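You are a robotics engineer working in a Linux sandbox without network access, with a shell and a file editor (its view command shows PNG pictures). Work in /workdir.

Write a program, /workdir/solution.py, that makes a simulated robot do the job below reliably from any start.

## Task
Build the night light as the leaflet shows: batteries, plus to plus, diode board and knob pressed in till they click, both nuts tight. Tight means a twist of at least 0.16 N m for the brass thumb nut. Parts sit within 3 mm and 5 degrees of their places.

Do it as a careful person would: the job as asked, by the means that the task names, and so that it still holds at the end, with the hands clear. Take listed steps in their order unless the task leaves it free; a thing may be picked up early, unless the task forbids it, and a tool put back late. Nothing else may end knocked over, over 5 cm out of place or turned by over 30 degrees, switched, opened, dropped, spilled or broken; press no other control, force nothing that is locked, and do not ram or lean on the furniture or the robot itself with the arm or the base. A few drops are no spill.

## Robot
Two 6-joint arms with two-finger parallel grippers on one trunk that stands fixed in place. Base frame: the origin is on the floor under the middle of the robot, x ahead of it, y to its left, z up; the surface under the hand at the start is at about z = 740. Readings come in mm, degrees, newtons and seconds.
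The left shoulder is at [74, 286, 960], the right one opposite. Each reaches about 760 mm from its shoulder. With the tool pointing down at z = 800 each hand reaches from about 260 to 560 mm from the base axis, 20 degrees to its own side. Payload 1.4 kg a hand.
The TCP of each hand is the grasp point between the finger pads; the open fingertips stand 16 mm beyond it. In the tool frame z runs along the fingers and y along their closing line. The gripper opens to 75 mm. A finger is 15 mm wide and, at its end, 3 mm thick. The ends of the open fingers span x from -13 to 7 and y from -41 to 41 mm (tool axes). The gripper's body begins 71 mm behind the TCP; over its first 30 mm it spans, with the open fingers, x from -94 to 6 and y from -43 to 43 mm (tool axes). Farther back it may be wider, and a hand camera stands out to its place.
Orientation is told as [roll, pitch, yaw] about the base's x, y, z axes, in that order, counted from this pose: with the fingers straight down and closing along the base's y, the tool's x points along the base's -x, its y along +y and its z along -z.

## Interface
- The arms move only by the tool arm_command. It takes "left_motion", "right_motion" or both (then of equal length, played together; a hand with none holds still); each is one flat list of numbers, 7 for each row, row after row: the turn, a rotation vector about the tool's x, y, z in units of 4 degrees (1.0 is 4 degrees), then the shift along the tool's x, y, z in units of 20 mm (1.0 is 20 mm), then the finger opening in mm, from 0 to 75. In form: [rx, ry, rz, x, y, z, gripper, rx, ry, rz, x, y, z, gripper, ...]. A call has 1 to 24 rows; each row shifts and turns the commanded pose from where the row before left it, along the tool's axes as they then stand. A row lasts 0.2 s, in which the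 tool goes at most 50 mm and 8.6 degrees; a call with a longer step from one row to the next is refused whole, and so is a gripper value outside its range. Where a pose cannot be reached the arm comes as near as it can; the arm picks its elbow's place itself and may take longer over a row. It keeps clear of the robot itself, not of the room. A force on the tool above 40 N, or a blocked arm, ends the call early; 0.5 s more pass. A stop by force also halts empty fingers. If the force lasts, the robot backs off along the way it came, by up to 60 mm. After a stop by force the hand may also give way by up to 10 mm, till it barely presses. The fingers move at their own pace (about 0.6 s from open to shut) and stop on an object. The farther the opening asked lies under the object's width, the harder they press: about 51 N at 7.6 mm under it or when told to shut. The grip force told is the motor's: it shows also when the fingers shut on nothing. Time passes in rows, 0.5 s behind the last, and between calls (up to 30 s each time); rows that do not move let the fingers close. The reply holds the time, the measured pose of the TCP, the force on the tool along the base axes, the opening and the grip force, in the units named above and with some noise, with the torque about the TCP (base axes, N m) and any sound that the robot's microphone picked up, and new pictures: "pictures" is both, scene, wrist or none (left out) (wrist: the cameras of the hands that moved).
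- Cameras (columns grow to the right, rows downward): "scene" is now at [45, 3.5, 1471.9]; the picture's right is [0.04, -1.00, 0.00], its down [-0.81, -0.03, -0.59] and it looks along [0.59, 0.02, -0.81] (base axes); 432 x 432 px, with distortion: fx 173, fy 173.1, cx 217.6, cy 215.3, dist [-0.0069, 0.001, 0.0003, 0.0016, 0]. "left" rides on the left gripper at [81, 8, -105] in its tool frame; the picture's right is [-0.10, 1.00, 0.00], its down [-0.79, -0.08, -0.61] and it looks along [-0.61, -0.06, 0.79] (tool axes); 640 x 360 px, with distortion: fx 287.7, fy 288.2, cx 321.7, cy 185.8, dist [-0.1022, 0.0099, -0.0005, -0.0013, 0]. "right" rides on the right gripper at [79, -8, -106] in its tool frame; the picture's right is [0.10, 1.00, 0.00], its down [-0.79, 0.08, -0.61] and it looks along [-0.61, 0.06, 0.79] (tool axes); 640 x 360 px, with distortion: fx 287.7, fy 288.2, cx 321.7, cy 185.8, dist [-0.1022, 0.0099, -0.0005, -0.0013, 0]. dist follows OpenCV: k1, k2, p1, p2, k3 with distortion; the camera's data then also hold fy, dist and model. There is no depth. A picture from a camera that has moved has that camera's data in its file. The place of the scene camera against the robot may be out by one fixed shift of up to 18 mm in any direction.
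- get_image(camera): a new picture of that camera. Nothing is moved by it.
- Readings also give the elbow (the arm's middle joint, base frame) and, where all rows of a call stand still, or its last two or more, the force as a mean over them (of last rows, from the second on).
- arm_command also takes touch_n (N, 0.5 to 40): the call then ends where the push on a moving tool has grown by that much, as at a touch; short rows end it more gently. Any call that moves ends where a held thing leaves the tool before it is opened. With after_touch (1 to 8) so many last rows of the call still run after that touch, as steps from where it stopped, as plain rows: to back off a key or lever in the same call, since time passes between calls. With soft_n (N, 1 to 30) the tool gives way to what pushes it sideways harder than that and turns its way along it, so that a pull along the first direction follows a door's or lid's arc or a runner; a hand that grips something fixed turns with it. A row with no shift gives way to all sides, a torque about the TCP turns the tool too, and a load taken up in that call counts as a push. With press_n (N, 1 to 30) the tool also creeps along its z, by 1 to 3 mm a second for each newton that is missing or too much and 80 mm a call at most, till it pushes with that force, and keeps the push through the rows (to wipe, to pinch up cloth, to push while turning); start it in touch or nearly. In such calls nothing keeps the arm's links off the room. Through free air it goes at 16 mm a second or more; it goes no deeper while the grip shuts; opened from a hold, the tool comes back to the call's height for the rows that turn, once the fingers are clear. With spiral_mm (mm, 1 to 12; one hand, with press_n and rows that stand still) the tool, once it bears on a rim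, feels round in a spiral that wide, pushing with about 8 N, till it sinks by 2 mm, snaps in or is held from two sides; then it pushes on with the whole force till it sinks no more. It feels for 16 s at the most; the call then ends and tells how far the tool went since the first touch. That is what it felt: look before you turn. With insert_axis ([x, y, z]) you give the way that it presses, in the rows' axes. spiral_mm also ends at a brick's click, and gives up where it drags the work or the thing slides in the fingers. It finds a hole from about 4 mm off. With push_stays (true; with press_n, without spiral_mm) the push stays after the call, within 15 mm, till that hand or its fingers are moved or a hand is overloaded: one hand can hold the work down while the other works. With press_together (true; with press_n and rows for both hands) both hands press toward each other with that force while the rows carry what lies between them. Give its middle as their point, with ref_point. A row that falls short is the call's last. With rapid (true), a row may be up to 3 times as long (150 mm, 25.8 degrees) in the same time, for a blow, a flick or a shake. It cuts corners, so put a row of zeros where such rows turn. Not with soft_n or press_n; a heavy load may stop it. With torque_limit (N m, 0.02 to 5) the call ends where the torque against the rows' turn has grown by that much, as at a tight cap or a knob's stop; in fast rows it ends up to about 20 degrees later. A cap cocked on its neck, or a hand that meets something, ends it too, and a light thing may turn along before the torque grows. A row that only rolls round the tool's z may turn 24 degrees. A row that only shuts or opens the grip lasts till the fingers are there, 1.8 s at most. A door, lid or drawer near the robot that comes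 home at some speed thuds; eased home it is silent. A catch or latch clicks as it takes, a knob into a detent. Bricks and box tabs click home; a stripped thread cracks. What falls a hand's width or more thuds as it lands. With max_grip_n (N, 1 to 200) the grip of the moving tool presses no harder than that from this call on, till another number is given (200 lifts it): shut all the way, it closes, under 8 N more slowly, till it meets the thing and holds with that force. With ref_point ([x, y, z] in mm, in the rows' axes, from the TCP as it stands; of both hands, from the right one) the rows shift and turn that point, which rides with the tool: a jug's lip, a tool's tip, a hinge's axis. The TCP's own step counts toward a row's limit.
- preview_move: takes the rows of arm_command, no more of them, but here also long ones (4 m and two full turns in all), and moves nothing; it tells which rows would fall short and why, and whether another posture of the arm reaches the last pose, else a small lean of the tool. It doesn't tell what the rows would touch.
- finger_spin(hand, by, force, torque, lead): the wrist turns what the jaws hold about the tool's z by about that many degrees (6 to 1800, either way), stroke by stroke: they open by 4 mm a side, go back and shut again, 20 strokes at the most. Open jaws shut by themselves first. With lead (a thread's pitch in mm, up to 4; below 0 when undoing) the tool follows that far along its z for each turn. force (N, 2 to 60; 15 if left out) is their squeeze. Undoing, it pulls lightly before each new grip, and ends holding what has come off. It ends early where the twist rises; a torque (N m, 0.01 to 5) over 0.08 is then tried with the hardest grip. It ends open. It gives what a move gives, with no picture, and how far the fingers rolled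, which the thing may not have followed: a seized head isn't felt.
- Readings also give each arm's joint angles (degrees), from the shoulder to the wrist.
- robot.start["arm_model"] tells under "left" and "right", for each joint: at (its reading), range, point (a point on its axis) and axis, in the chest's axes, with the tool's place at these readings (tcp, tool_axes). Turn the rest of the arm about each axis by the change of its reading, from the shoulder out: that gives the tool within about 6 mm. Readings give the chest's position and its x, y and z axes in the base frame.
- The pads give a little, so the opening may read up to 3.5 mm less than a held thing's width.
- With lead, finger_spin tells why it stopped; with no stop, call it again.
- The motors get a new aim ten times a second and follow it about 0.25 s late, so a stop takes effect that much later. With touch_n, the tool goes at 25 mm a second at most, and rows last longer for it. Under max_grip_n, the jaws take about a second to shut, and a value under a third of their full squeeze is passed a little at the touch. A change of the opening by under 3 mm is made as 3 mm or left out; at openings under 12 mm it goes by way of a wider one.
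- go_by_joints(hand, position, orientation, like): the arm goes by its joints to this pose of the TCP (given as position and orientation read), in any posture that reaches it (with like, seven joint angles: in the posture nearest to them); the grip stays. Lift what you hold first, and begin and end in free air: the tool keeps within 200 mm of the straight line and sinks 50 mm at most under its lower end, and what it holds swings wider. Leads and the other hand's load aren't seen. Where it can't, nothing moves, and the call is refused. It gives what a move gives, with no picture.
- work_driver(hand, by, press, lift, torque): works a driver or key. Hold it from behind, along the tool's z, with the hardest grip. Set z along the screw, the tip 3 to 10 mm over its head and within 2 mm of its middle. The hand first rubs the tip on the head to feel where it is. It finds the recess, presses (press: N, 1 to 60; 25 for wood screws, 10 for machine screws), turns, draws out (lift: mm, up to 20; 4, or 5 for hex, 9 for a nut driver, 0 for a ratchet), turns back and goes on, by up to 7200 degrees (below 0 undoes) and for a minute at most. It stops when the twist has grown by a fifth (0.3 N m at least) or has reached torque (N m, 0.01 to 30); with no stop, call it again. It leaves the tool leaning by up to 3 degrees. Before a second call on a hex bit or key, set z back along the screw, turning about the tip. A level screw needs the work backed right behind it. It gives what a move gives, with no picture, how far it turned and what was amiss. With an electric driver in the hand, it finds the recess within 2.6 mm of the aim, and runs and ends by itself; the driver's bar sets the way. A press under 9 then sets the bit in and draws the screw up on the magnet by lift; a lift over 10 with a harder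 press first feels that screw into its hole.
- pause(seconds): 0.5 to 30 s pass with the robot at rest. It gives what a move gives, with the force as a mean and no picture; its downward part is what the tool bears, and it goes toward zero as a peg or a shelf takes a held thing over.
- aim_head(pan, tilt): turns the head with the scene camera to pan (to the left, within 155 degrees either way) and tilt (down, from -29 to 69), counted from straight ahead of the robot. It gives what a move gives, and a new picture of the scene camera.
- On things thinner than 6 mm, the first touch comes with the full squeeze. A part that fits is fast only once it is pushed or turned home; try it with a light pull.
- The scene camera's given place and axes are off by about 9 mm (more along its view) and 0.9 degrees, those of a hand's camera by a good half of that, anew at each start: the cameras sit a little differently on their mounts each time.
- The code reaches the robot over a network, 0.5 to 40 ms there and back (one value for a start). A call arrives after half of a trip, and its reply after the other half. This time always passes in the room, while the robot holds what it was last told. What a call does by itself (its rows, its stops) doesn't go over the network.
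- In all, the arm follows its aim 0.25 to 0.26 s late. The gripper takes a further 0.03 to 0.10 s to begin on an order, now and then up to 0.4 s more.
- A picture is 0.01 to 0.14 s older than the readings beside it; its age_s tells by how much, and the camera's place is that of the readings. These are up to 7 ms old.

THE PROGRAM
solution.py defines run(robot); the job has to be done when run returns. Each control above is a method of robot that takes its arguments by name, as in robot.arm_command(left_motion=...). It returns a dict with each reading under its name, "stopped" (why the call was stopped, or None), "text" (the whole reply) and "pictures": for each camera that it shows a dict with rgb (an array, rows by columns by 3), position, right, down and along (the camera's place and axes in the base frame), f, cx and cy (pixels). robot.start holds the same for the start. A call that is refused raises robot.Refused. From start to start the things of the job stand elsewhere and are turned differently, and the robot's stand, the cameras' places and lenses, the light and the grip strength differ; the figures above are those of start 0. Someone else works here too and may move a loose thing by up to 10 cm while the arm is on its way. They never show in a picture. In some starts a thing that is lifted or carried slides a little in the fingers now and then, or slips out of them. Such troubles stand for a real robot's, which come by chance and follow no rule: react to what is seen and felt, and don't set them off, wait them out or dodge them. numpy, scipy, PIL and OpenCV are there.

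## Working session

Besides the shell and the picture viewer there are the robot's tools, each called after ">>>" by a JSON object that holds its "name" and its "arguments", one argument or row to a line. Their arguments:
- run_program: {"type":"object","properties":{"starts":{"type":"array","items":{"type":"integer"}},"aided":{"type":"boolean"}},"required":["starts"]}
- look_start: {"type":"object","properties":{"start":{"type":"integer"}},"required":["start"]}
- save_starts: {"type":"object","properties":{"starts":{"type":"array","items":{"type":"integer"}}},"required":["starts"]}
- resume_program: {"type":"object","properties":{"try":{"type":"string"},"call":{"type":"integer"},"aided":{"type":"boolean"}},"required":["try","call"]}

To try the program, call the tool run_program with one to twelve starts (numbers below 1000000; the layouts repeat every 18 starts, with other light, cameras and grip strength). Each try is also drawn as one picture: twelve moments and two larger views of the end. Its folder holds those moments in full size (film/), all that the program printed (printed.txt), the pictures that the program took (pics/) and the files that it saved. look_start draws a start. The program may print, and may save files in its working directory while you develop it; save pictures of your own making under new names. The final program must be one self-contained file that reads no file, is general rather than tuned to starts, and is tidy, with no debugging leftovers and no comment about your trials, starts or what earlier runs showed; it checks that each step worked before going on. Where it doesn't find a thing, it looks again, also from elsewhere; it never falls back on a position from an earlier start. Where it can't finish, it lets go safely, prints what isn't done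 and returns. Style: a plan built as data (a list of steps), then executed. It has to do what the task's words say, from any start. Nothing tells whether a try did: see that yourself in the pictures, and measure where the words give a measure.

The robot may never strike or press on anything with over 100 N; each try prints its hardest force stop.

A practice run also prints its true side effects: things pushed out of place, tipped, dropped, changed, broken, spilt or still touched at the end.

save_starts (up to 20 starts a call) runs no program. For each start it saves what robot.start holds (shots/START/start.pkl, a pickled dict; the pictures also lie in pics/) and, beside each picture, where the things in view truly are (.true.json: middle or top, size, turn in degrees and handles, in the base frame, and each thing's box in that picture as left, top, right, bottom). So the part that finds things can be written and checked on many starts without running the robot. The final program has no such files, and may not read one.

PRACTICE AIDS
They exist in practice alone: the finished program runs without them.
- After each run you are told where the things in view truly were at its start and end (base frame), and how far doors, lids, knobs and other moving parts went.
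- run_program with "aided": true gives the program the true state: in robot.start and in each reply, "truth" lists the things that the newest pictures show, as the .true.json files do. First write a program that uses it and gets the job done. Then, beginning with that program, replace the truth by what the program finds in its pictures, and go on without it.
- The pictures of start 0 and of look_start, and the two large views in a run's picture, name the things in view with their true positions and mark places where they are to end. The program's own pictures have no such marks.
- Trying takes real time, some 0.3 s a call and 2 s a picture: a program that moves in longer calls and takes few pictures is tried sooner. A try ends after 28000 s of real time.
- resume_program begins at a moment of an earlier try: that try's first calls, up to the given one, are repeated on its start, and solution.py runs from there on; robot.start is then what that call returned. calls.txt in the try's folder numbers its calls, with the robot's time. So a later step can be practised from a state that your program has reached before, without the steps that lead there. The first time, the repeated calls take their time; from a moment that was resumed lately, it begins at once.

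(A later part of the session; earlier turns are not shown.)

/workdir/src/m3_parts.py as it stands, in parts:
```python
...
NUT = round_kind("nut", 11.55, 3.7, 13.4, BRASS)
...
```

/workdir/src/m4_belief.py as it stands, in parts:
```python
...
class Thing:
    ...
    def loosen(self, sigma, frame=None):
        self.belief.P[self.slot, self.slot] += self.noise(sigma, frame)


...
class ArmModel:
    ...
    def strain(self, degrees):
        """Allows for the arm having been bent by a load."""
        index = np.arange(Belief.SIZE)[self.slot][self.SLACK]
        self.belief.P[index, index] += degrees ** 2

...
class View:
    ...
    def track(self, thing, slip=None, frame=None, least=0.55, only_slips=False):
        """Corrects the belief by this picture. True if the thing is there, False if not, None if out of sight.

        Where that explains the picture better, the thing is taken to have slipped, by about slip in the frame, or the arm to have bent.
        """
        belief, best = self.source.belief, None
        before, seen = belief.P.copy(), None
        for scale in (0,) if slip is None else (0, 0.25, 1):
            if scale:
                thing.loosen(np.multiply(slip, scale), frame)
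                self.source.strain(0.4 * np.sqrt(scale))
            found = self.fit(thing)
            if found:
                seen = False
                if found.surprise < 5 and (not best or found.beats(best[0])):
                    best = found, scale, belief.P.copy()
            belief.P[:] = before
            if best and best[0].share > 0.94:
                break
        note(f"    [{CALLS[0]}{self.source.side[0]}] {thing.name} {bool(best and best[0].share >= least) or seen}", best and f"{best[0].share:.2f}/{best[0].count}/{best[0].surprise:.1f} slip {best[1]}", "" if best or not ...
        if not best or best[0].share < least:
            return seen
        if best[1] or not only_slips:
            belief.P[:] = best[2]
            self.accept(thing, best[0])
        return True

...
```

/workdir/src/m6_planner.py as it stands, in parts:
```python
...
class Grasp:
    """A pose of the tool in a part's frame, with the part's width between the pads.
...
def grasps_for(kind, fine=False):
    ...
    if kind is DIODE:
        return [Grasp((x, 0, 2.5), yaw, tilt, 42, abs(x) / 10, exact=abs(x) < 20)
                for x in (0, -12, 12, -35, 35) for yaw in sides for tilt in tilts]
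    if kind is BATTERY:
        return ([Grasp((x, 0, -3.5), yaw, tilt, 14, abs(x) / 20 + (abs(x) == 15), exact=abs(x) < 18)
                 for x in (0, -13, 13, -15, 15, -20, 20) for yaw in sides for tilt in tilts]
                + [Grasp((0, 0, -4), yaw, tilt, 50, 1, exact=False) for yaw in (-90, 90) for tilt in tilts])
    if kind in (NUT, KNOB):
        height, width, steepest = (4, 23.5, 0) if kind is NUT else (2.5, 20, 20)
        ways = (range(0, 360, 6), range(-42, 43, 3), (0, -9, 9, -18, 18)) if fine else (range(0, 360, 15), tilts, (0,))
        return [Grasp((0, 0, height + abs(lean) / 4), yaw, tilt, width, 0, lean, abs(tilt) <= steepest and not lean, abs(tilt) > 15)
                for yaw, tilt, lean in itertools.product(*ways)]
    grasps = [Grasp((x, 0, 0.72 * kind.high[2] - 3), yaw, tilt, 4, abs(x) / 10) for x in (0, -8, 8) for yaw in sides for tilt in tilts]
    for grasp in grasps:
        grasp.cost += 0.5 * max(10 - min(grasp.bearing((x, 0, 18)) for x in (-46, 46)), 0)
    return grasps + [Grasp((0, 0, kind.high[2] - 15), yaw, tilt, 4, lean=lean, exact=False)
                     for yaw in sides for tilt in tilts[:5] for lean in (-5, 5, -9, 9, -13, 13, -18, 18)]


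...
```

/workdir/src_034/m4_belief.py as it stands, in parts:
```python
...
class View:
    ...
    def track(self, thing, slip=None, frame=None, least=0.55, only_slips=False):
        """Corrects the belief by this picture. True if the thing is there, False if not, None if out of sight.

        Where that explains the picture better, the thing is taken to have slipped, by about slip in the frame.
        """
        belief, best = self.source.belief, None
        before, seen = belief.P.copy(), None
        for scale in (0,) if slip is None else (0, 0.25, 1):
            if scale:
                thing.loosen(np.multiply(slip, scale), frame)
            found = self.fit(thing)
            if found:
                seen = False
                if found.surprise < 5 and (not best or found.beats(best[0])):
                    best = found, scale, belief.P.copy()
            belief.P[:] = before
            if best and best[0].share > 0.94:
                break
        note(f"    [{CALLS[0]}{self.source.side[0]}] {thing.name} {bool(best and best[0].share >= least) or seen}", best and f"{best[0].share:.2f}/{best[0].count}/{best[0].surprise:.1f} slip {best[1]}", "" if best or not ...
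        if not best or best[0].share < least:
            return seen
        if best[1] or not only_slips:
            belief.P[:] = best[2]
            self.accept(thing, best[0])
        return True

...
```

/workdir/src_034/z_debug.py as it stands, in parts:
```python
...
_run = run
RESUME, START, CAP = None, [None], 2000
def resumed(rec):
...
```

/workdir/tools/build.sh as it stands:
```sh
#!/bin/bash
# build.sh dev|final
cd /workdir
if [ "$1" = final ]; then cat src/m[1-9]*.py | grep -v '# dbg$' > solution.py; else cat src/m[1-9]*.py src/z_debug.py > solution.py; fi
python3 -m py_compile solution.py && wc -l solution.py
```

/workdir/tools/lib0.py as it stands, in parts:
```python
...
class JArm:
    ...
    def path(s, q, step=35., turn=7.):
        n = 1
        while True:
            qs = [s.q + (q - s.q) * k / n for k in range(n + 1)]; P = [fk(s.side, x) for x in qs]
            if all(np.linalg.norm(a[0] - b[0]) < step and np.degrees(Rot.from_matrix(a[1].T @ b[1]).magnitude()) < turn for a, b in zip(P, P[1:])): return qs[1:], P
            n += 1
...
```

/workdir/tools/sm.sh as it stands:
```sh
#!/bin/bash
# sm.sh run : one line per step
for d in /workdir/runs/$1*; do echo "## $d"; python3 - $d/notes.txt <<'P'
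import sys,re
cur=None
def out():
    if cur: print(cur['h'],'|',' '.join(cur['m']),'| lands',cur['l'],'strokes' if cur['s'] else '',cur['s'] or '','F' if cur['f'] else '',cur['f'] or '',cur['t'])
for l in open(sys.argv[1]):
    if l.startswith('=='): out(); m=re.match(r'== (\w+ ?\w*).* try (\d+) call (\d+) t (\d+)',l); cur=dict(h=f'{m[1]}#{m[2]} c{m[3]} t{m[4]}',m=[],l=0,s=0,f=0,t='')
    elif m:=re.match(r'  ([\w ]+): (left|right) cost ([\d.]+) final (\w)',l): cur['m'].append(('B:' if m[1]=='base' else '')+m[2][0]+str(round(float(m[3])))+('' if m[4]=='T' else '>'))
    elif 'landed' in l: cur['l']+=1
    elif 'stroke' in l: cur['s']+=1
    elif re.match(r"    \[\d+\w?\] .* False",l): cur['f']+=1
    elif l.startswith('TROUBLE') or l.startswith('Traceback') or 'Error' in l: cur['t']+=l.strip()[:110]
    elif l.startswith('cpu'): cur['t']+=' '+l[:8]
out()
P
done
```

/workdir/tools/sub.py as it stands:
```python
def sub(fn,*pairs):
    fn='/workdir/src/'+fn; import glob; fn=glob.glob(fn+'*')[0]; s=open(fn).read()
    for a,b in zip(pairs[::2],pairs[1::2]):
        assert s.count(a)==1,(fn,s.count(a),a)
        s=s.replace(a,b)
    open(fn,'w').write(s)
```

```bash
cd /workdir; cat > tools/p14.py <<'E'
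import sys; sys.path.insert(0,'tools')
from sub import sub
sub('m4', '''Where that explains the picture better, the thing is taken to have slipped, by about slip in the frame, or the arm to have bent.
''', '''Where that explains the picture better, the thing is taken to have slipped, by about slip in the frame.
        If nothing else explains it, the arm is taken to have bent as well.
''', '''        for scale in (0,) if slip is None else (0, 0.25, 1):
            if scale:
                thing.loosen(np.multiply(slip, scale), frame)
                self.source.strain(0.4 * np.sqrt(scale))
''', '''        for scale, bend in ((0, 0),) if slip is None else ((0, 0), (0.25, 0), (1, 0), (0.25, 0.2), (1, 0.4)):
            if bend and best and best[0].share >= least:
                break
            if scale:
                thing.loosen(np.multiply(slip, scale), frame)
                self.source.strain(bend)
''')
sub('m6', "(4, 23.5, 0) if kind is NUT else (2.5, 20, 20)", "(23.5, 0) if kind is NUT else (20, 20)", "height, width, steepest =", "width, steepest =", "Grasp((0, 0, height + abs(lean) / 4)", "Grasp((0, 0, 2.5 + abs(lean) / 4)")
E
python3 tools/p14.py; tools/build.sh dev; sed -i 's/^RESUME, START, CAP = None, \[None\], 2000/RESUME, START, CAP = None, [None], 1900/' src/z_debug.py; tools/build.sh dev; (time python3 tools/dry.py 8 | tail -20) 2>&1; cat tools/dry.py
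```

```text
2581 solution.py
2581 solution.py
8  | BASE(348,75,-60) r1 | bat r5 | bat r12> r3 | dio r1 | wal l4 | whi l1 | top l2 | nut r15> l0/220 | nut r8> l0/220 | kno r0 | ora r0(t0 l0) | gre r0(t0 l0) | blu r1(t10 l0) 78s

real	1m19.920s
user	1m12.551s
sys	0m5.456s
# planner-only dry run: parts are teleported
from e7 import *
import core,os
def setup(s):
    b,shots,tr=load(s); last={}
    for t in tr:
        x=[x for x in b.all_of(NAMES[t['name']]) if not x.known]
        if not x: continue
        x=x[0]; T=truth_pose(t); tl=t.get('tilt',0) if x.kind is not BATTERY else 0
        x.put(T,np.ones(6)); last[x]=tl
    boards=b.all_of(*BOARDS)
    for x,tl in last.items():
        if tl>3:
            T=min(rests(x.kind,x.pose,boards),key=lambda r:abs(tilt_of(r[0])-tl))[0]; x.put(T,np.ones(6))
    for x in b.all_of(*PANES): x.put(x.pose,np.ones(6),b.board)
    b.measure_table(); return b
def teleport(b,part,goals,lift):
    out=''
    for _ in range(3):
        m=b.planner(part).plan(goals(),lift,lambda:b.spots(part)); a=m.arm; g=m.grasp
        out+=f' {a.side[0]}{m.cost:.0f}'+('' if m.final else '>')
        if part.kind in PANES: out+=f'(t{tilt_of(g.square@DOWN):.0f} l{g.lean:.0f})'
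        if part.kind in PANES and not m.final:
            b.board.put(shifted(b.board.pose,DRAW),np.ones(6)); continue
        T=part.pose@approach([g],45)[0]; T=T if a.room(T)>3 else part.pose@approach([g],28)[0]
        try:
            a.motors=a.joints_for(at(270,a.sign*420,950,a.sign*30)@DOWN); a.opening=a.grip=max(45,g.width+2*m.gap); out+="."; route(a,a.joints_for(T),b.obstacles); out=out[:-1]; T=part.pose@approach([g],26)[0]
            a.motors=a.motors_for(a.joints_for(T)); a.opening=a.grip=g.width; part.put(a.pose@inverse(g.square),np.ones(6),a); a.load=part
            route(a,a.joints_for(shifted(m.goal,UP*lift)@g.square),b.obstacles)
            if m.final and part is not b.base and os.environ.get('W'):
                a.motors=a.motors_for(a.joints_for(shifted(m.goal,UP*lift)@g.square)); o=b.partner(a); o.motors=o.joints_for(at(270,o.sign*420,950,o.sign*30)@DOWN); o.opening=o.grip=30
                t0=time.time(); P=[p for p in [b.side_post(a)] if p is not None]
                if P:
                    out+=f'/{abs(unit(part.position-(P[0]@o.eye)[:3,3])@a.pose[:3,1]):.1f}'; out+='!'; route(o,o.joints_for(P[0]),[*b.obstacles,Hand(a)]); out=out[:-1]
                core.note('    posts time',time.time()-t0)
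        except Trouble as e: out+='[ROUTE]'
        a.load=None; part.put(m.goal,np.ones(6))
        if m.final: return out,m
    raise Trouble('too many '+out)
def dry(b):
    line=''; steps=list(PLAN)
    while steps:
        st=steps[0]; part=st.part(b)
        try:
            if st.kind not in PANES[1:]:
                S=choose_station(b,steps)
                if S is not None: S=S.goal; line+=f' | BASE({S[0,3]:.0f},{S[1,3]:.0f},{yaw_of(S):.0f})'+teleport(b,b.base,lambda:S[None],28)[0]
            o,m=teleport(b,part,lambda:b.base.pose@st.seat.places,st.seat.drop+18); line+=' | '+part.name[:3]+o
            if part.kind is NUT: line+=f'/{Spindle(b,m.arm,part,st.seat).span:.0f}'
        except Trouble as e: line+=f' | {part.name} FAIL {e}'; part.put(b.base.pose@st.seat.places[0],np.ones(6))
        part.put(part.pose,np.ones(6),b.base)
        if part.kind in LAYERS: b.base.kind=STAGES[LAYERS.index(part.kind)+1]; part.known=False
        steps.pop(0)
    return line
if __name__=='__main__':
  for s in map(int,sys.argv[1:]):
    f=open(f'/workdir/fits/dry{s}.txt','w'); core.note=lambda *a:print(*a,file=f,flush=True)
    t0=time.time(); b=setup(s); print(s,dry(b),'%.0fs'%(time.time()-t0),flush=True)
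```

>>> {"name": "run_program", "arguments": {
  "starts": [54,55,56,59,60,61,62,63,65,67,68,125],
  "aided": true
}}

```text
start 54: the program ran to its end; ended at 1477 s after 884 calls; force stops 2, the hardest at 40 N; side effects: none; picture: runs/035_start54/film.png
truly, at the start (base frame, mm): night light base middle [466.0, 14.0, 769.0], turned 51.0 degrees; walnut frame middle [386.0, 297.0, 761.0], turned 121.0 degrees; white acrylic frame middle [588.0, 418.0, 754.0], turned 116.0 degrees; slotted top plate middle [487.0, 338.0, 761.0], turned -76.0 degrees; orange acrylic pane middle [523.0, -229.0, 775.0], turned -90.0 degrees; green acrylic pane middle [598.0, -357.0, 793.0], turned -90.0 degrees; blue acrylic pane middle [598.0, -229.0, 810.0], turned -90.0 degrees; diode board middle [339.0, -364.0, 745.0], turned -78.0 degrees; dimmer knob middle [375.0, -150.0, 747.0], turned -57.0 degrees; blue battery middle [439.0, -167.0, 753.0], turned 103.0 degrees; blue battery middle [456.0, -270.0, 753.0], turned 18.0 degrees; brass thumb nut middle [664.0, -342.0, 747.0], turned 71.0 degrees; brass thumb nut middle [449.0, -429.0, 753.0], turned -174.0 degrees; frame parts board middle [487.0, 338.0, 748.0], turned -76.0 degrees; pane parts board middle [503.0, -295.0, 750.0], turned -90.0 degrees
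truly, at the end (base frame, mm): night light base middle [371.0, 28.0, 769.0], turned -88.0 degrees; walnut frame middle [371.0, 28.0, 763.0], turned 92.0 degrees; white acrylic frame middle [371.0, 27.0, 773.0], turned 92.0 degrees; slotted top plate middle [371.0, 28.0, 783.0], turned -88.0 degrees; orange acrylic pane middle [356.0, -13.0, 799.0], turned -88.0 degrees; green acrylic pane middle [372.0, -12.0, 817.0], turned -88.0 degrees; blue acrylic pane middle [388.0, -12.0, 834.0], turned -88.0 degrees; dimmer knob middle [370.0, 52.0, 797.0], turned -55.0 degrees; brass thumb nut middle [368.0, 132.0, 795.0], turned 116.0 degrees; brass thumb nut middle [375.0, -76.0, 795.0], turned -81.0 degrees; frame parts board middle [487.0, 338.0, 748.0], turned -76.0 degrees; pane parts board middle [472.0, -291.0, 750.0], turned -93.0 degrees
second nut: the left arm has stopped short: stopped in row 3 (left hand): the force on the tool passed its limit at 40 N (the readings are from after the stop); the commanded pose is now the measured one
second nut: the left arm has stopped short: stopped in row 3 (left hand): the force on the tool passed its limit at 40 N (the readings are from after the stop); the commanded pose is now the measured one
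second nut: the nut has been moved
green pane: the green pane cannot be brought within reach
The night light is built.

start 55: the program ran to its end; ended at 1088 s after 674 calls; force stops 0; side effects: none; picture: runs/035_start55/film.png
truly, at the start (base frame, mm): night light base middle [386.0, 109.0, 769.0], turned 157.0 degrees; walnut frame middle [364.0, 348.0, 759.0], turned 107.0 degrees; white acrylic frame middle [553.0, 425.0, 761.0], turned -87.0 degrees; slotted top plate middle [463.0, 421.0, 761.0], turned -87.0 degrees; orange acrylic pane middle [473.0, -129.0, 775.0], turned -90.0 degrees; green acrylic pane middle [548.0, -257.0, 793.0], turned -90.0 degrees; blue acrylic pane middle [548.0, -129.0, 810.0], turned -90.0 degrees; diode board middle [304.0, -331.0, 749.0], turned 52.0 degrees; dimmer knob middle [313.0, -119.0, 750.0], turned 128.0 degrees; blue battery middle [399.0, -176.0, 753.0], turned 81.0 degrees; blue battery middle [319.0, -160.0, 752.0], turned 176.0 degrees; brass thumb nut middle [440.0, -238.0, 753.0], turned 67.0 degrees; brass thumb nut middle [430.0, -345.0, 747.0], turned -12.0 degrees; pane parts board middle [453.0, -195.0, 750.0], turned -90.0 degrees
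truly, at the end (base frame, mm): night light base middle [378.0, 101.0, 769.0], turned -61.0 degrees; walnut frame middle [378.0, 101.0, 763.0], turned -61.0 degrees; white acrylic frame middle [378.0, 100.0, 773.0], turned 119.0 degrees; slotted top plate middle [378.0, 101.0, 783.0], turned -61.0 degrees; orange acrylic pane middle [383.0, 58.0, 799.0], turned -61.0 degrees; green acrylic pane middle [397.0, 66.0, 817.0], turned -61.0 degrees; blue acrylic pane middle [411.0, 74.0, 834.0], turned -61.0 degrees; diode board middle [398.0, 66.0, 763.0], turned 119.0 degrees; dimmer knob middle [367.0, 122.0, 797.0], turned 63.0 degrees; brass thumb nut middle [328.0, 191.0, 795.0], turned -127.0 degrees; brass thumb nut middle [429.0, 10.0, 795.0], turned -169.0 degrees; frame parts board middle [463.0, 421.0, 748.0], turned -87.0 degrees; pane parts board middle [453.0, -195.0, 750.0], turned -90.0 degrees
The night light is built.

start 56: the program ran to its end; ended at 1256 s after 747 calls; force stops 0; side effects: none; picture: runs/035_start56/film.png
truly, at the start (base frame, mm): night light base middle [347.0, 91.0, 769.0], turned -137.0 degrees; walnut frame middle [213.0, 494.0, 755.0], turned -83.0 degrees; white acrylic frame middle [435.0, 442.0, 758.0], turned -72.0 degrees; slotted top plate middle [327.0, 400.0, 761.0], turned -89.0 degrees; orange acrylic pane middle [373.0, -179.0, 775.0], turned -90.0 degrees; green acrylic pane middle [448.0, -307.0, 793.0], turned -90.0 degrees; blue acrylic pane middle [448.0, -179.0, 810.0], turned -90.0 degrees; diode board middle [218.0, -297.0, 750.0], turned -7.0 degrees; dimmer knob middle [218.0, -151.0, 751.0], turned -57.0 degrees; blue battery middle [244.0, -203.0, 753.0], turned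 160.0 degrees; blue battery middle [273.0, -70.0, 747.0], turned 2.0 degrees; brass thumb nut middle [514.0, -279.0, 747.0], turned 73.0 degrees; brass thumb nut middle [331.0, -281.0, 753.0], turned -62.0 degrees; pane parts board middle [353.0, -245.0, 750.0], turned -90.0 degrees; night light leaflet middle [659.0, 34.0, 873.0], turned -92.0 degrees; frame parts board middle [327.0, 400.0, 748.0], turned -89.0 degrees
truly, at the end (base frame, mm): night light base middle [349.0, 48.0, 769.0], turned 119.0 degrees; walnut frame middle [348.0, 48.0, 763.0], turned 119.0 degrees; white acrylic frame middle [348.0, 47.0, 773.0], turned 119.0 degrees; slotted top plate middle [348.0, 48.0, 783.0], turned 119.0 degrees; blue acrylic pane middle [314.0, 75.0, 834.0], turned 119.0 degrees; diode board middle [329.0, 83.0, 763.0], turned -61.0 degrees; dimmer knob middle [360.0, 27.0, 797.0], turned 66.0 degrees; brass thumb nut middle [298.0, 138.0, 795.0], turned -28.0 degrees; brass thumb nut middle [399.0, -43.0, 795.0], turned 61.0 degrees; frame parts board middle [327.0, 400.0, 748.0], turned -89.0 degrees; pane parts board middle [353.0, -245.0, 750.0], turned -90.0 degrees
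The night light is built.

start 59: the program ran to its end; ended at 1145 s after 689 calls; force stops 0; side effects: none; picture: runs/035_start59/film.png
truly, at the start (base frame, mm): night light base middle [419.0, 187.0, 769.0], turned -60.0 degrees; walnut frame middle [293.0, 470.0, 761.0], turned -89.0 degrees; white acrylic frame middle [522.0, 517.0, 750.0], turned -115.0 degrees; slotted top plate middle [393.0, 527.0, 759.0], turned 94.0 degrees; orange acrylic pane middle [423.0, -79.0, 775.0], turned -90.0 degrees; green acrylic pane middle [498.0, -207.0, 793.0], turned -90.0 degrees; blue acrylic pane middle [498.0, -79.0, 810.0], turned -90.0 degrees; diode board middle [282.0, -300.0, 748.0], turned -26.0 degrees; dimmer knob middle [377.0, -13.0, 753.0], turned 64.0 degrees; blue battery middle [305.0, -110.0, 753.0], turned 177.0 degrees; blue battery middle [294.0, -20.0, 753.0], turned -84.0 degrees; brass thumb nut middle [378.0, -302.0, 747.0], turned -90.0 degrees; brass thumb nut middle [237.0, -168.0, 747.0], turned 46.0 degrees; frame parts board middle [383.0, 472.0, 748.0], turned -89.0 degrees; pane parts board middle [403.0, -145.0, 750.0], turned -90.0 degrees; night light leaflet middle [674.0, 116.0, 873.0], turned -95.0 degrees
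truly, at the end (base frame, mm): night light base middle [292.0, 148.0, 769.0], turned -92.0 degrees; walnut frame middle [292.0, 148.0, 763.0], turned 88.0 degrees; white acrylic frame middle [292.0, 148.0, 773.0], turned 88.0 degrees; slotted top plate middle [292.0, 148.0, 783.0], turned -92.0 degrees; orange acrylic pane middle [275.0, 108.0, 799.0], turned -92.0 degrees; green acrylic pane middle [291.0, 108.0, 817.0], turned -92.0 degrees; blue acrylic pane middle [307.0, 107.0, 834.0], turned -92.0 degrees; diode board middle [291.0, 108.0, 763.0], turned 88.0 degrees; dimmer knob middle [293.0, 172.0, 797.0], turned -34.0 degrees; brass thumb nut middle [295.0, 252.0, 795.0], turned -27.0 degrees; brass thumb nut middle [290.0, 44.0, 795.0], turned -145.0 degrees; frame parts board middle [383.0, 472.0, 748.0], turned -89.0 degrees; pane parts board middle [403.0, -145.0, 750.0], turned -90.0 degrees
diode board: the right arm has stopped short: stopped in row 4 (right hand): the held thing left the tool; the commanded pose is now the measured one
The night light is built.

start 60: the program ran to its end; ended at 1432 s after 917 calls; force stops 0; side effects: none; picture: runs/035_start60/film.png
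truly, at the start (base frame, mm): night light base middle [447.0, 39.0, 769.0], turned 137.0 degrees; walnut frame middle [366.0, 334.0, 761.0], turned 80.0 degrees; white acrylic frame middle [587.0, 385.0, 758.0], turned -68.0 degrees; slotted top plate middle [477.0, 323.0, 761.0], turned -86.0 degrees; orange acrylic pane middle [523.0, -229.0, 775.0], turned -90.0 degrees; green acrylic pane middle [598.0, -357.0, 793.0], turned -90.0 degrees; blue acrylic pane middle [598.0, -229.0, 810.0], turned -90.0 degrees; diode board middle [354.0, -425.0, 749.0], turned 76.0 degrees; blue battery middle [337.0, -272.0, 747.0], turned -83.0 degrees; blue battery middle [405.0, -174.0, 753.0], turned 22.0 degrees; brass thumb nut middle [665.0, -421.0, 747.0], turned -72.0 degrees; frame parts board middle [477.0, 323.0, 748.0], turned -86.0 degrees; pane parts board middle [503.0, -295.0, 750.0], turned -90.0 degrees
truly, at the end (base frame, mm): night light base middle [441.0, 0.0, 769.0], turned 120.0 degrees; walnut frame middle [441.0, 0.0, 763.0], turned -60.0 degrees; white acrylic frame middle [441.0, 0.0, 773.0], turned -60.0 degrees; slotted top plate middle [441.0, 0.0, 783.0], turned 120.0 degrees; blue acrylic pane middle [407.0, 27.0, 834.0], turned 120.0 degrees; diode board middle [421.0, 35.0, 763.0], turned -60.0 degrees; brass thumb nut middle [389.0, 90.0, 795.0], turned 9.0 degrees; brass thumb nut middle [492.0, -90.0, 795.0], turned -81.0 degrees; frame parts board middle [478.0, 323.0, 748.0], turned -86.0 degrees; pane parts board middle [459.0, -290.0, 750.0], turned -93.0 degrees
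second nut: the nut is not where it was
The night light is built.

start 61: the program ran to its end; ended at 465 s after 308 calls; force stops 0; side effects: light diodes is still touched; picture: runs/035_start61/film.png
truly, at the start (base frame, mm): night light base middle [472.0, 153.0, 769.0], turned 131.0 degrees; walnut frame middle [421.0, 585.0, 761.0], turned -94.0 degrees; white acrylic frame middle [633.0, 550.0, 755.0], turned -73.0 degrees; slotted top plate middle [518.0, 489.0, 761.0], turned -90.0 degrees; orange acrylic pane middle [523.0, -79.0, 775.0], turned -90.0 degrees; green acrylic pane middle [598.0, -207.0, 793.0], turned -90.0 degrees; blue acrylic pane middle [598.0, -79.0, 810.0], turned -90.0 degrees; diode board middle [460.0, -226.0, 751.0], turned 116.0 degrees; dimmer knob middle [463.0, -22.0, 753.0], turned 88.0 degrees; blue battery middle [377.0, -25.0, 753.0], turned 155.0 degrees; blue battery middle [393.0, -116.0, 753.0], turned 156.0 degrees; brass thumb nut middle [344.0, -286.0, 747.0], turned -102.0 degrees; brass thumb nut middle [334.0, -165.0, 747.0], turned -50.0 degrees; frame parts board middle [518.0, 489.0, 748.0], turned -90.0 degrees; pane parts board middle [503.0, -145.0, 750.0], turned -90.0 degrees; night light leaflet middle [787.0, 131.0, 873.0], turned -92.0 degrees
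truly, at the end (base frame, mm): night light base middle [443.0, 151.0, 769.0], turned -120.0 degrees; walnut frame middle [421.0, 585.0, 761.0], turned -94.0 degrees; white acrylic frame middle [633.0, 550.0, 755.0], turned -73.0 degrees; slotted top plate middle [518.0, 489.0, 761.0], turned -90.0 degrees; orange acrylic pane middle [523.0, -79.0, 775.0], turned -90.0 degrees; green acrylic pane middle [598.0, -207.0, 793.0], turned -90.0 degrees; blue acrylic pane middle [598.0, -79.0, 810.0], turned -90.0 degrees; diode board middle [275.0, -422.0, 939.0], turned 151.0 degrees; dimmer knob middle [463.0, -22.0, 753.0], turned 88.0 degrees; blue battery middle [464.0, 211.0, 769.0], turned -120.0 degrees; blue battery middle [484.0, 199.0, 769.0], turned -120.0 degrees; brass thumb nut middle [344.0, -286.0, 747.0], turned -102.0 degrees; brass thumb nut middle [334.0, -165.0, 747.0], turned -50.0 degrees; frame parts board middle [518.0, 489.0, 748.0], turned -90.0 degrees; pane parts board middle [503.0, -145.0, 750.0], turned -90.0 degrees
diode board: the diode board does not sit in the hand as it should
diode board: the diode board does not sit in the hand as it should
diode board: the right arm does not reach that far
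diode board: the right arm does not reach that far
diode board: the right arm does not reach that far
diode board: the right arm does not reach that far
diode board: the right arm does not reach that far
diode board: the right arm does not reach that far
diode board: the right arm does not reach that far
Not done: diode board; walnut frame; white frame; top plate; first nut; second nut; knob; orange pane; green pane; blue pane

start 62: the program ran to its end; ended at 1098 s after 681 calls; force stops 0; side effects: none; picture: runs/035_start62/film.png
truly, at the start (base frame, mm): night light base middle [307.0, 125.0, 769.0], turned -167.0 degrees; walnut frame middle [234.0, 441.0, 761.0], turned 79.0 degrees; white acrylic frame middle [436.0, 393.0, 761.0], turned -104.0 degrees; slotted top plate middle [341.0, 408.0, 761.0], turned 73.0 degrees; orange acrylic pane middle [373.0, -179.0, 775.0], turned -90.0 degrees; green acrylic pane middle [448.0, -307.0, 793.0], turned -90.0 degrees; blue acrylic pane middle [448.0, -179.0, 810.0], turned -90.0 degrees; diode board middle [277.0, -399.0, 748.0], turned -2.0 degrees; dimmer knob middle [245.0, -227.0, 753.0], turned -83.0 degrees; blue battery middle [325.0, -74.0, 747.0], turned -176.0 degrees; blue battery middle [237.0, -171.0, 753.0], turned -68.0 degrees; brass thumb nut middle [197.0, -261.0, 747.0], turned -99.0 degrees; brass thumb nut middle [514.0, -298.0, 747.0], turned -21.0 degrees; pane parts board middle [353.0, -245.0, 750.0], turned -90.0 degrees; night light leaflet middle [628.0, -1.0, 873.0], turned -87.0 degrees; frame parts board middle [349.0, 415.0, 748.0], turned -104.0 degrees
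truly, at the end (base frame, mm): night light base middle [357.0, 99.0, 769.0], turned -119.0 degrees; walnut frame middle [357.0, 99.0, 763.0], turned 60.0 degrees; white acrylic frame middle [357.0, 98.0, 773.0], turned 60.0 degrees; slotted top plate middle [357.0, 99.0, 783.0], turned -120.0 degrees; orange acrylic pane middle [323.0, 71.0, 799.0], turned -120.0 degrees; green acrylic pane middle [337.0, 64.0, 817.0], turned -120.0 degrees; blue acrylic pane middle [351.0, 56.0, 834.0], turned -120.0 degrees; dimmer knob middle [369.0, 120.0, 797.0], turned 155.0 degrees; brass thumb nut middle [408.0, 189.0, 795.0], turned -37.0 degrees; brass thumb nut middle [306.0, 8.0, 795.0], turned 4.0 degrees; frame parts board middle [349.0, 415.0, 748.0], turned -104.0 degrees; pane parts board middle [353.0, -245.0, 750.0], turned -90.0 degrees
The night light is built.

start 63: the program ran to its end; ended at 1052 s after 639 calls; force stops 0; side effects: none; picture: runs/035_start63/film.png
truly, at the start (base frame, mm): night light base middle [392.0, 24.0, 769.0], turned -111.0 degrees; walnut frame middle [383.0, 331.0, 761.0], turned -89.0 degrees; white acrylic frame middle [585.0, 403.0, 756.0], turned 81.0 degrees; slotted top plate middle [473.0, 333.0, 761.0], turned -89.0 degrees; orange acrylic pane middle [473.0, -229.0, 775.0], turned -90.0 degrees; green acrylic pane middle [548.0, -357.0, 793.0], turned -90.0 degrees; blue acrylic pane middle [548.0, -229.0, 810.0], turned -90.0 degrees; diode board middle [342.0, -410.0, 751.0], turned -25.0 degrees; dimmer knob middle [426.0, -150.0, 750.0], turned 168.0 degrees; blue battery middle [340.0, -188.0, 753.0], turned -173.0 degrees; blue battery middle [361.0, -259.0, 753.0], turned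 47.0 degrees; brass thumb nut middle [290.0, -311.0, 747.0], turned 103.0 degrees; brass thumb nut middle [613.0, -347.0, 747.0], turned -133.0 degrees; pane parts board middle [453.0, -295.0, 750.0], turned -90.0 degrees; frame parts board middle [473.0, 333.0, 748.0], turned -89.0 degrees
truly, at the end (base frame, mm): night light base middle [394.0, 24.0, 769.0], turned -111.0 degrees; walnut frame middle [394.0, 23.0, 763.0], turned 69.0 degrees; white acrylic frame middle [394.0, 23.0, 773.0], turned 69.0 degrees; slotted top plate middle [394.0, 23.0, 783.0], turned -111.0 degrees; orange acrylic pane middle [365.0, -8.0, 799.0], turned -111.0 degrees; green acrylic pane middle [380.0, -14.0, 817.0], turned -111.0 degrees; blue acrylic pane middle [395.0, -20.0, 834.0], turned -111.0 degrees; dimmer knob middle [403.0, 46.0, 797.0], turned 56.0 degrees; brass thumb nut middle [357.0, -73.0, 795.0], turned 176.0 degrees; brass thumb nut middle [432.0, 121.0, 795.0], turned -140.0 degrees; pane parts board middle [421.0, -297.0, 750.0], turned -89.0 degrees; frame parts board middle [473.0, 333.0, 748.0], turned -89.0 degrees
The night light is built.

start 65: the program ran to its end; ended at 1069 s after 644 calls; force stops 0; side effects: none; picture: runs/035_start65/film.png
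truly, at the start (base frame, mm): night light base middle [513.0, 44.0, 769.0], turned 175.0 degrees; walnut frame middle [409.0, 336.0, 761.0], turned -101.0 degrees; white acrylic frame middle [586.0, 303.0, 761.0], turned -101.0 degrees; slotted top plate middle [498.0, 319.0, 761.0], turned -101.0 degrees; orange acrylic pane middle [523.0, -229.0, 775.0], turned -90.0 degrees; green acrylic pane middle [598.0, -357.0, 793.0], turned -90.0 degrees; blue acrylic pane middle [598.0, -229.0, 810.0], turned -90.0 degrees; diode board middle [394.0, -396.0, 751.0], turned 93.0 degrees; dimmer knob middle [416.0, -302.0, 753.0], turned -163.0 degrees; blue battery middle [377.0, -269.0, 753.0], turned 177.0 degrees; blue battery middle [298.0, -217.0, 747.0], turned 102.0 degrees; brass thumb nut middle [338.0, -333.0, 747.0], turned 45.0 degrees; brass thumb nut middle [479.0, -424.0, 753.0], turned 147.0 degrees; pane parts board middle [503.0, -295.0, 750.0], turned -90.0 degrees; frame parts board middle [498.0, 319.0, 748.0], turned -101.0 degrees
truly, at the end (base frame, mm): night light base middle [408.0, -4.0, 769.0], turned -62.0 degrees; walnut frame middle [409.0, -4.0, 763.0], turned 118.0 degrees; white acrylic frame middle [408.0, -3.0, 773.0], turned 118.0 degrees; slotted top plate middle [408.0, -3.0, 783.0], turned -62.0 degrees; orange acrylic pane middle [412.0, -46.0, 799.0], turned -62.0 degrees; green acrylic pane middle [426.0, -39.0, 817.0], turned -62.0 degrees; blue acrylic pane middle [441.0, -31.0, 834.0], turned -62.0 degrees; diode board middle [427.0, -39.0, 763.0], turned 118.0 degrees; dimmer knob middle [397.0, 18.0, 797.0], turned 134.0 degrees; brass thumb nut middle [457.0, -96.0, 795.0], turned 144.0 degrees; brass thumb nut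 middle [360.0, 89.0, 795.0], turned -28.0 degrees; pane parts board middle [465.0, -291.0, 750.0], turned -92.0 degrees; frame parts board middle [498.0, 319.0, 748.0], turned -101.0 degrees
The night light is built.

start 67: the program ran to its end; ended at 1534 s after 948 calls; force stops 0; side effects: none; picture: runs/035_start67/film.png
truly, at the start (base frame, mm): night light base middle [453.0, -36.0, 769.0], turned -66.0 degrees; walnut frame middle [423.0, 274.0, 761.0], turned -83.0 degrees; white acrylic frame middle [602.0, 296.0, 761.0], turned -83.0 degrees; slotted top plate middle [505.0, 364.0, 760.0], turned 88.0 degrees; orange acrylic pane middle [523.0, -279.0, 775.0], turned -90.0 degrees; green acrylic pane middle [598.0, -407.0, 793.0], turned -90.0 degrees; blue acrylic pane middle [598.0, -279.0, 810.0], turned -90.0 degrees; diode board middle [347.0, -395.0, 749.0], turned -116.0 degrees; dimmer knob middle [487.0, -311.0, 753.0], turned 95.0 degrees; blue battery middle [448.0, -223.0, 753.0], turned -141.0 degrees; blue battery middle [384.0, -287.0, 753.0], turned 163.0 degrees; brass thumb nut middle [475.0, -435.0, 753.0], turned -126.0 degrees; pane parts board middle [503.0, -345.0, 750.0], turned -90.0 degrees; frame parts board middle [512.0, 285.0, 748.0], turned -83.0 degrees
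truly, at the end (base frame, mm): night light base middle [459.0, -35.0, 769.0], turned -66.0 degrees; walnut frame middle [459.0, -35.0, 763.0], turned -66.0 degrees; white acrylic frame middle [459.0, -35.0, 773.0], turned 114.0 degrees; slotted top plate middle [459.0, -35.0, 783.0], turned -66.0 degrees; orange acrylic pane middle [460.0, -78.0, 799.0], turned -66.0 degrees; green acrylic pane middle [475.0, -72.0, 817.0], turned -66.0 degrees; blue acrylic pane middle [489.0, -65.0, 834.0], turned -66.0 degrees; dimmer knob middle [449.0, -13.0, 797.0], turned 28.0 degrees; brass thumb nut middle [417.0, 60.0, 795.0], turned 62.0 degrees; brass thumb nut middle [502.0, -130.0, 795.0], turned -19.0 degrees; pane parts board middle [465.0, -340.0, 750.0], turned -93.0 degrees; frame parts board middle [512.0, 285.0, 748.0], turned -83.0 degrees
white frame: the left arm does not reach that far
white frame: the left arm does not reach that far
green pane: the green pane has been moved
green pane: the green pane has been moved
The night light is built.

start 68: the program ran to its end; ended at 1406 s after 748 calls; force stops 0; side effects: none; picture: runs/035_start68/film.png
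truly, at the start (base frame, mm): night light base middle [417.0, 213.0, 769.0], turned -12.0 degrees; walnut frame middle [287.0, 554.0, 755.0], turned 90.0 degrees; white acrylic frame middle [497.0, 513.0, 761.0], turned 92.0 degrees; slotted top plate middle [400.0, 502.0, 761.0], turned -90.0 degrees; orange acrylic pane middle [423.0, -79.0, 775.0], turned -90.0 degrees; green acrylic pane middle [498.0, -207.0, 793.0], turned -90.0 degrees; blue acrylic pane middle [498.0, -79.0, 810.0], turned -90.0 degrees; diode board middle [264.0, -161.0, 750.0], turned 116.0 degrees; dimmer knob middle [388.0, -103.0, 753.0], turned -17.0 degrees; blue battery middle [382.0, -31.0, 753.0], turned -109.0 degrees; blue battery middle [307.0, 0.0, 747.0], turned -175.0 degrees; brass thumb nut middle [322.0, -302.0, 747.0], turned 10.0 degrees; brass thumb nut middle [390.0, -171.0, 753.0], turned -73.0 degrees; frame parts board middle [400.0, 502.0, 748.0], turned -90.0 degrees; pane parts board middle [403.0, -145.0, 750.0], turned -90.0 degrees; night light leaflet middle [703.0, 215.0, 873.0], turned -82.0 degrees
truly, at the end (base frame, mm): night light base middle [345.0, 177.0, 769.0], turned -120.0 degrees; walnut frame middle [345.0, 176.0, 763.0], turned -120.0 degrees; white acrylic frame middle [344.0, 177.0, 773.0], turned -120.0 degrees; slotted top plate middle [344.0, 177.0, 783.0], turned -120.0 degrees; orange acrylic pane middle [311.0, 150.0, 799.0], turned -120.0 degrees; green acrylic pane middle [325.0, 142.0, 817.0], turned -120.0 degrees; blue acrylic pane middle [339.0, 134.0, 834.0], turned -120.0 degrees; diode board middle [325.0, 142.0, 763.0], turned 60.0 degrees; dimmer knob middle [357.0, 198.0, 797.0], turned -136.0 degrees; brass thumb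 nut middle [294.0, 87.0, 795.0], turned 64.0 degrees; brass thumb nut middle [396.0, 268.0, 795.0], turned -113.0 degrees; frame parts board middle [400.0, 502.0, 748.0], turned -90.0 degrees; pane parts board middle [403.0, -145.0, 750.0], turned -90.0 degrees
knob: the knob is not where it was
knob: the fingers do not get down to the knob
knob: the knob is not where it was
The night light is built.

start 125: the program ran to its end; ended at 1115 s after 657 calls; force stops 0; side effects: none; picture: runs/035_start125/film.png
truly, at the start (base frame, mm): night light base middle [366.0, -11.0, 769.0], turned 167.0 degrees; walnut frame middle [306.0, 451.0, 755.0], turned -86.0 degrees; white acrylic frame middle [503.0, 332.0, 761.0], turned -97.0 degrees; slotted top plate middle [414.0, 343.0, 761.0], turned -97.0 degrees; orange acrylic pane middle [432.0, -261.0, 775.0], turned -87.0 degrees; green acrylic pane middle [514.0, -385.0, 793.0], turned -87.0 degrees; blue acrylic pane middle [507.0, -257.0, 810.0], turned -87.0 degrees; diode board middle [329.0, -362.0, 751.0], turned 81.0 degrees; dimmer knob middle [336.0, -151.0, 747.0], turned -100.0 degrees; blue battery middle [399.0, -223.0, 753.0], turned 101.0 degrees; blue battery middle [269.0, -157.0, 747.0], turned -148.0 degrees; brass thumb nut middle [233.0, -311.0, 747.0], turned 168.0 degrees; brass thumb nut middle [244.0, -435.0, 747.0], turned 56.0 degrees; frame parts board middle [414.0, 343.0, 748.0], turned -97.0 degrees; pane parts board middle [416.0, -328.0, 750.0], turned -87.0 degrees
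truly, at the end (base frame, mm): night light base middle [371.0, -24.0, 769.0], turned 119.0 degrees; walnut frame middle [371.0, -23.0, 763.0], turned 120.0 degrees; white acrylic frame middle [370.0, -23.0, 773.0], turned -60.0 degrees; slotted top plate middle [370.0, -23.0, 783.0], turned 120.0 degrees; orange acrylic pane middle [365.0, 19.0, 799.0], turned 119.0 degrees; green acrylic pane middle [351.0, 12.0, 817.0], turned 119.0 degrees; blue acrylic pane middle [337.0, 4.0, 834.0], turned 119.0 degrees; diode board middle [351.0, 11.0, 763.0], turned -60.0 degrees; dimmer knob middle [382.0, -45.0, 797.0], turned 79.0 degrees; brass thumb nut middle [320.0, 67.0, 795.0], turned -161.0 degrees; brass thumb nut middle [422.0, -114.0, 795.0], turned -125.0 degrees; frame parts board middle [414.0, 343.0, 748.0], turned -97.0 degrees; pane parts board middle [416.0, -328.0, 750.0], turned -87.0 degrees
first battery, plus to plus: the battery is not where it was
second battery, plus to plus: the fingers do not get down to the battery
The night light is built.
```

```bash
cd /workdir; cp -r src src_035; tools/sm.sh 035
```

```text
## /workdir/runs/035_start125
first battery#0 c0 t0 | B:l0 r8 | lands 0   F 1 TROUBLE call 60: the battery is not where it was
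first battery#1 c60 t151 | l3 | lands 1     
second battery#0 c110 t227 | r13 | lands 0     TROUBLE call 119: the fingers do not get down to the battery
second battery#1 c119 t254 | r13 | lands 1     
diode board#0 c160 t320 | r0 | lands 1     
walnut frame#0 c197 t381 | l1 | lands 1     
white frame#0 c236 t447 | l1 | lands 1     
top plate#0 c272 t502 | l2 | lands 1     
first nut#0 c311 t562 | r2 | lands 1 strokes 12   
second nut#0 c424 t750 | r0 | lands 1 strokes 11   
knob#0 c531 t920 | l0 | lands 1     
orange pane#0 c563 t974 | r0 | lands 1     
green pane#0 c598 t1025 | r0 | lands 1     
blue pane#0 c620 t1063 | r0 | lands 1      cpu 300.
## /workdir/runs/035_start54
first battery#0 c0 t0 | r3 | lands 1     
second battery#0 c70 t148 | B:l0 r3 | lands 1     
diode board#0 c119 t235 | r1 | lands 1     
walnut frame#0 c150 t289 | l1 | lands 1     
white frame#0 c175 t340 | l15> l1 | lands 2     
top plate#0 c250 t449 | l2 | lands 1     
first nut#0 c277 t491 | r0 | lands 1 strokes 11   
second nut#0 c375 t652 | r14> l0 | lands 0     TROUBLE call 399: the left arm has stopped short: stopped in row 3 (left hand): the force on the tool passed i
second nut#1 c399 t701 | l1 | lands 0     TROUBLE call 404: the left arm has stopped short: stopped in row 3 (left hand): the force on the tool passed i
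second nut#2 c404 t714 | l4 | lands 0     TROUBLE call 407: the nut has been moved
second nut#3 c407 t721 | l0 | lands 1 strokes 11   
knob#0 c544 t980 | r0 | lands 1     
orange pane#0 c580 t1030 | r0 | lands 1     
green pane#0 c620 t1079 | r6> r3> r3> | lands 0     TROUBLE call 683: the green pane cannot be brought within reach
green pane#1 c683 t1195 | r3> r2 | lands 1     
blue pane#0 c731 t1276 | r9 | lands 6      cpu 341.
## /workdir/runs/035_start55
first battery#0 c0 t0 | l9 | lands 1     
second battery#0 c84 t170 | l4 | lands 1     
diode board#0 c114 t216 | B:r1 r0 | lands 1     
walnut frame#0 c177 t316 | l1 | lands 1     
white frame#0 c207 t372 | l1 | lands 1     
top plate#0 c249 t433 | l3 | lands 1     
first nut#0 c277 t480 | r1 | lands 1 strokes 11   
second nut#0 c387 t655 | r9> l0 | lands 1 strokes 11   
knob#0 c494 t842 | l1 | lands 2     
orange pane#0 c550 t919 | r0 | lands 1     
green pane#0 c588 t969 | r2 | lands 1     
blue pane#0 c626 t1026 | r2 | lands 1      cpu 273.
## /workdir/runs/035_start56
first battery#0 c0 t0 | B:l0 r12> l3 | lands 1     
second battery#0 c99 t213 | r11> r3 | lands 1     
diode board#0 c146 t298 | r14> l0 | lands 1     
walnut frame#0 c191 t373 | l20> l2 | lands 1     
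white frame#0 c248 t468 | l1 | lands 1     
top plate#0 c275 t518 | l2 | lands 4     
first nut#0 c369 t650 | r9> l0 | lands 1 strokes 11   
second nut#0 c485 t847 | r0 | lands 1 strokes 11   
knob#0 c600 t1024 | r23> l0 | lands 1     
orange pane#0 c646 t1102 | r3 | lands 1     
green pane#0 c686 t1159 | r2 | lands 1     
blue pane#0 c717 t1205 | r3 | lands 1      cpu 269.
## /workdir/runs/035_start59
first battery#0 c0 t0 | B:l0 l3 | lands 1     
second battery#0 c97 t187 | l5 | lands 1     
diode board#0 c123 t230 | r3 | lands 0     TROUBLE call 135: the right arm has stopped short: stopped in row 4 (right hand): the held thing left the tool
diode board#1 c135 t260 | l1 | lands 1     
walnut frame#0 c173 t332 | l1 | lands 1     
white frame#0 c210 t393 | l2 | lands 1     
top plate#0 c241 t449 | l2 | lands 1     
first nut#0 c275 t509 | r4 | lands 3 strokes 13   
second nut#0 c425 t731 | r8> l0 | lands 1 strokes 11   
knob#0 c532 t914 | l0 | lands 3     
orange pane#0 c591 t998 | r0 | lands 1     
green pane#0 c620 t1041 | r2 | lands 1     
blue pane#0 c649 t1086 | r2 | lands 1      cpu 298.
## /workdir/runs/035_start60
first battery#0 c0 t0 | B:r0 r4 | lands 1     
second battery#0 c89 t180 | r3 | lands 1     
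diode board#0 c126 t240 | r1 | lands 1     
walnut frame#0 c165 t309 | l1 | lands 8     
white frame#0 c341 t531 | l3 | lands 2     
top plate#0 c390 t607 | l2 | lands 4     
first nut#0 c489 t743 | r11> l0 | lands 1 strokes 11   
second nut#0 c609 t946 | r12> | lands 0   F 1 TROUBLE call 615: the nut is not where it was
second nut#1 c615 t961 | r12> r0 | lands 1 strokes 12   
knob#0 c749 t1184 | r0 | lands 1     
orange pane#0 c774 t1225 | r0 | lands 1     
green pane#0 c814 t1277 | r4> r1 | lands 1     
blue pane#0 c876 t1373 | r5 | lands 1      cpu 325.
## /workdir/runs/035_start61
first battery#0 c0 t0 | B:l0 l3 | lands 1     
second battery#0 c89 t181 | l3 | lands 1     
diode board#0 c128 t236 | r2 | lands 6   F 1 TROUBLE call 295: the diode board does not sit in the hand as it should
diode board#1 c295 t438 |  | lands 0   F 1 TROUBLE call 298: the diode board does not sit in the hand as it should
diode board#2 c298 t445 |  | lands 0     TROUBLE call 301: the right arm does not reach that far
diode board#3 c301 t451 |  | lands 0     TROUBLE call 302: the right arm does not reach that far
diode board#4 c302 t454 |  | lands 0     TROUBLE call 303: the right arm does not reach that far
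diode board#5 c303 t455 |  | lands 0     TROUBLE call 304: the right arm does not reach that far
diode board#6 c304 t456 |  | lands 0     TROUBLE call 305: the right arm does not reach that far
diode board#7 c305 t457 |  | lands 0     TROUBLE call 305: the right arm does not reach that far
diode board#8 c305 t457 |  | lands 0     TROUBLE call 305: the right arm does not reach that far cpu 203.
## /workdir/runs/035_start62
first battery#0 c0 t0 | B:l0 l8 | lands 1     
second battery#0 c93 t192 | l3 | lands 1     
diode board#0 c127 t241 | r2 | lands 1     
walnut frame#0 c160 t298 | l4 | lands 2     
white frame#0 c211 t374 | l1 | lands 1     
top plate#0 c237 t419 | l2 | lands 1     
first nut#0 c270 t472 | r2 | lands 1 strokes 11   
second nut#0 c379 t657 | r12> l0 | lands 1 strokes 11   
knob#0 c493 t853 | r2 | lands 1     
orange pane#0 c538 t916 | r1 | lands 1     
green pane#0 c569 t959 | r2 | lands 1     
blue pane#0 c610 t1008 | r3 | lands 2      cpu 271.
## /workdir/runs/035_start63
first battery#0 c0 t0 | r3 | lands 1     
second battery#0 c63 t140 | r11> l3 | lands 1     
diode board#0 c114 t221 | r0 | lands 1     
walnut frame#0 c154 t280 | l1 | lands 1     
white frame#0 c190 t345 | l16> l1 | lands 1     
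top plate#0 c241 t425 | l2 | lands 1     
first nut#0 c274 t472 | r0 | lands 1 strokes 11   
second nut#0 c369 t635 | r10> l1 | lands 1 strokes 11   
knob#0 c480 t820 | r0 | lands 1     
orange pane#0 c523 t878 | r0 | lands 1     
green pane#0 c552 t918 | r4 | lands 1     
blue pane#0 c583 t958 | r4> r3 | lands 1      cpu 255.
## /workdir/runs/035_start65
first battery#0 c0 t0 | B:r4 r3 | lands 1     
second battery#0 c83 t183 | r3 | lands 1     
diode board#0 c119 t241 | r0 | lands 1     
walnut frame#0 c153 t296 | l1 | lands 1     
white frame#0 c197 t370 | l1 | lands 1     
top plate#0 c232 t428 | l4 | lands 1     
first nut#0 c260 t470 | r0 | lands 1 strokes 11   
second nut#0 c363 t635 | r8> l0 | lands 1 strokes 11   
knob#0 c475 t825 | r0 | lands 1     
orange pane#0 c509 t874 | r0 | lands 1     
green pane#0 c538 t912 | r6> r4 | lands 1     
blue pane#0 c598 t1005 | r7 | lands 1      cpu 259.
## /workdir/runs/035_start67
first battery#0 c0 t0 | r3 | lands 1     
second battery#0 c80 t160 | r3 | lands 2     
diode board#0 c142 t263 | r1 | lands 1     
walnut frame#0 c177 t323 | l1 | lands 2     
white frame#0 c244 t425 | l4 | lands 0     TROUBLE call 246: the left arm does not reach that far
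white frame#1 c246 t439 | l15> | lands 0     TROUBLE call 249: the left arm does not reach that far
white frame#2 c249 t456 | l16> l2 | lands 2     
top plate#0 c337 t590 | l2 | lands 6     
first nut#0 c474 t778 | r0 | lands 1 strokes 12   
second nut#0 c579 t957 | r21> l2 | lands 1 strokes 11   
knob#0 c703 t1177 | r2 | lands 1     
orange pane#0 c738 t1228 | r0 | lands 2     
green pane#0 c812 t1332 | r4> | lands 0     TROUBLE call 816: the green pane has been moved
green pane#1 c816 t1341 | r5 | lands 0     TROUBLE call 819: the green pane has been moved
green pane#2 c819 t1347 | r5> r0 | lands 2     
blue pane#0 c910 t1483 | r3 | lands 1      cpu 356.
## /workdir/runs/035_start68
first battery#0 c0 t0 | B:l0 l6 | lands 1     
second battery#0 c82 t173 | l12 | lands 2     
diode board#0 c141 t273 | l4 | lands 1     
walnut frame#0 c174 t337 | l1 | lands 1     
white frame#0 c208 t410 | l1 | lands 1     
top plate#0 c233 t474 | l2 | lands 1     
first nut#0 c259 t534 | r0 | lands 1 strokes 11   
second nut#0 c370 t730 | r13> l0 | lands 1 strokes 11   
knob#0 c486 t948 | l2 | lands 0   F 1 TROUBLE call 488: the knob is not where it was
knob#1 c488 t957 | l2 | lands 0     TROUBLE call 511: the fingers do not get down to the knob
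knob#2 c511 t1006 | l3 | lands 0   F 1 TROUBLE call 528: the knob is not where it was
knob#3 c528 t1048 | l4 | lands 2     
orange pane#0 c626 t1236 | l2 | lands 1     
green pane#0 c662 t1286 | r3 | lands 1     
blue pane#0 c703 t1346 | r5 | lands 1      cpu 479.
```

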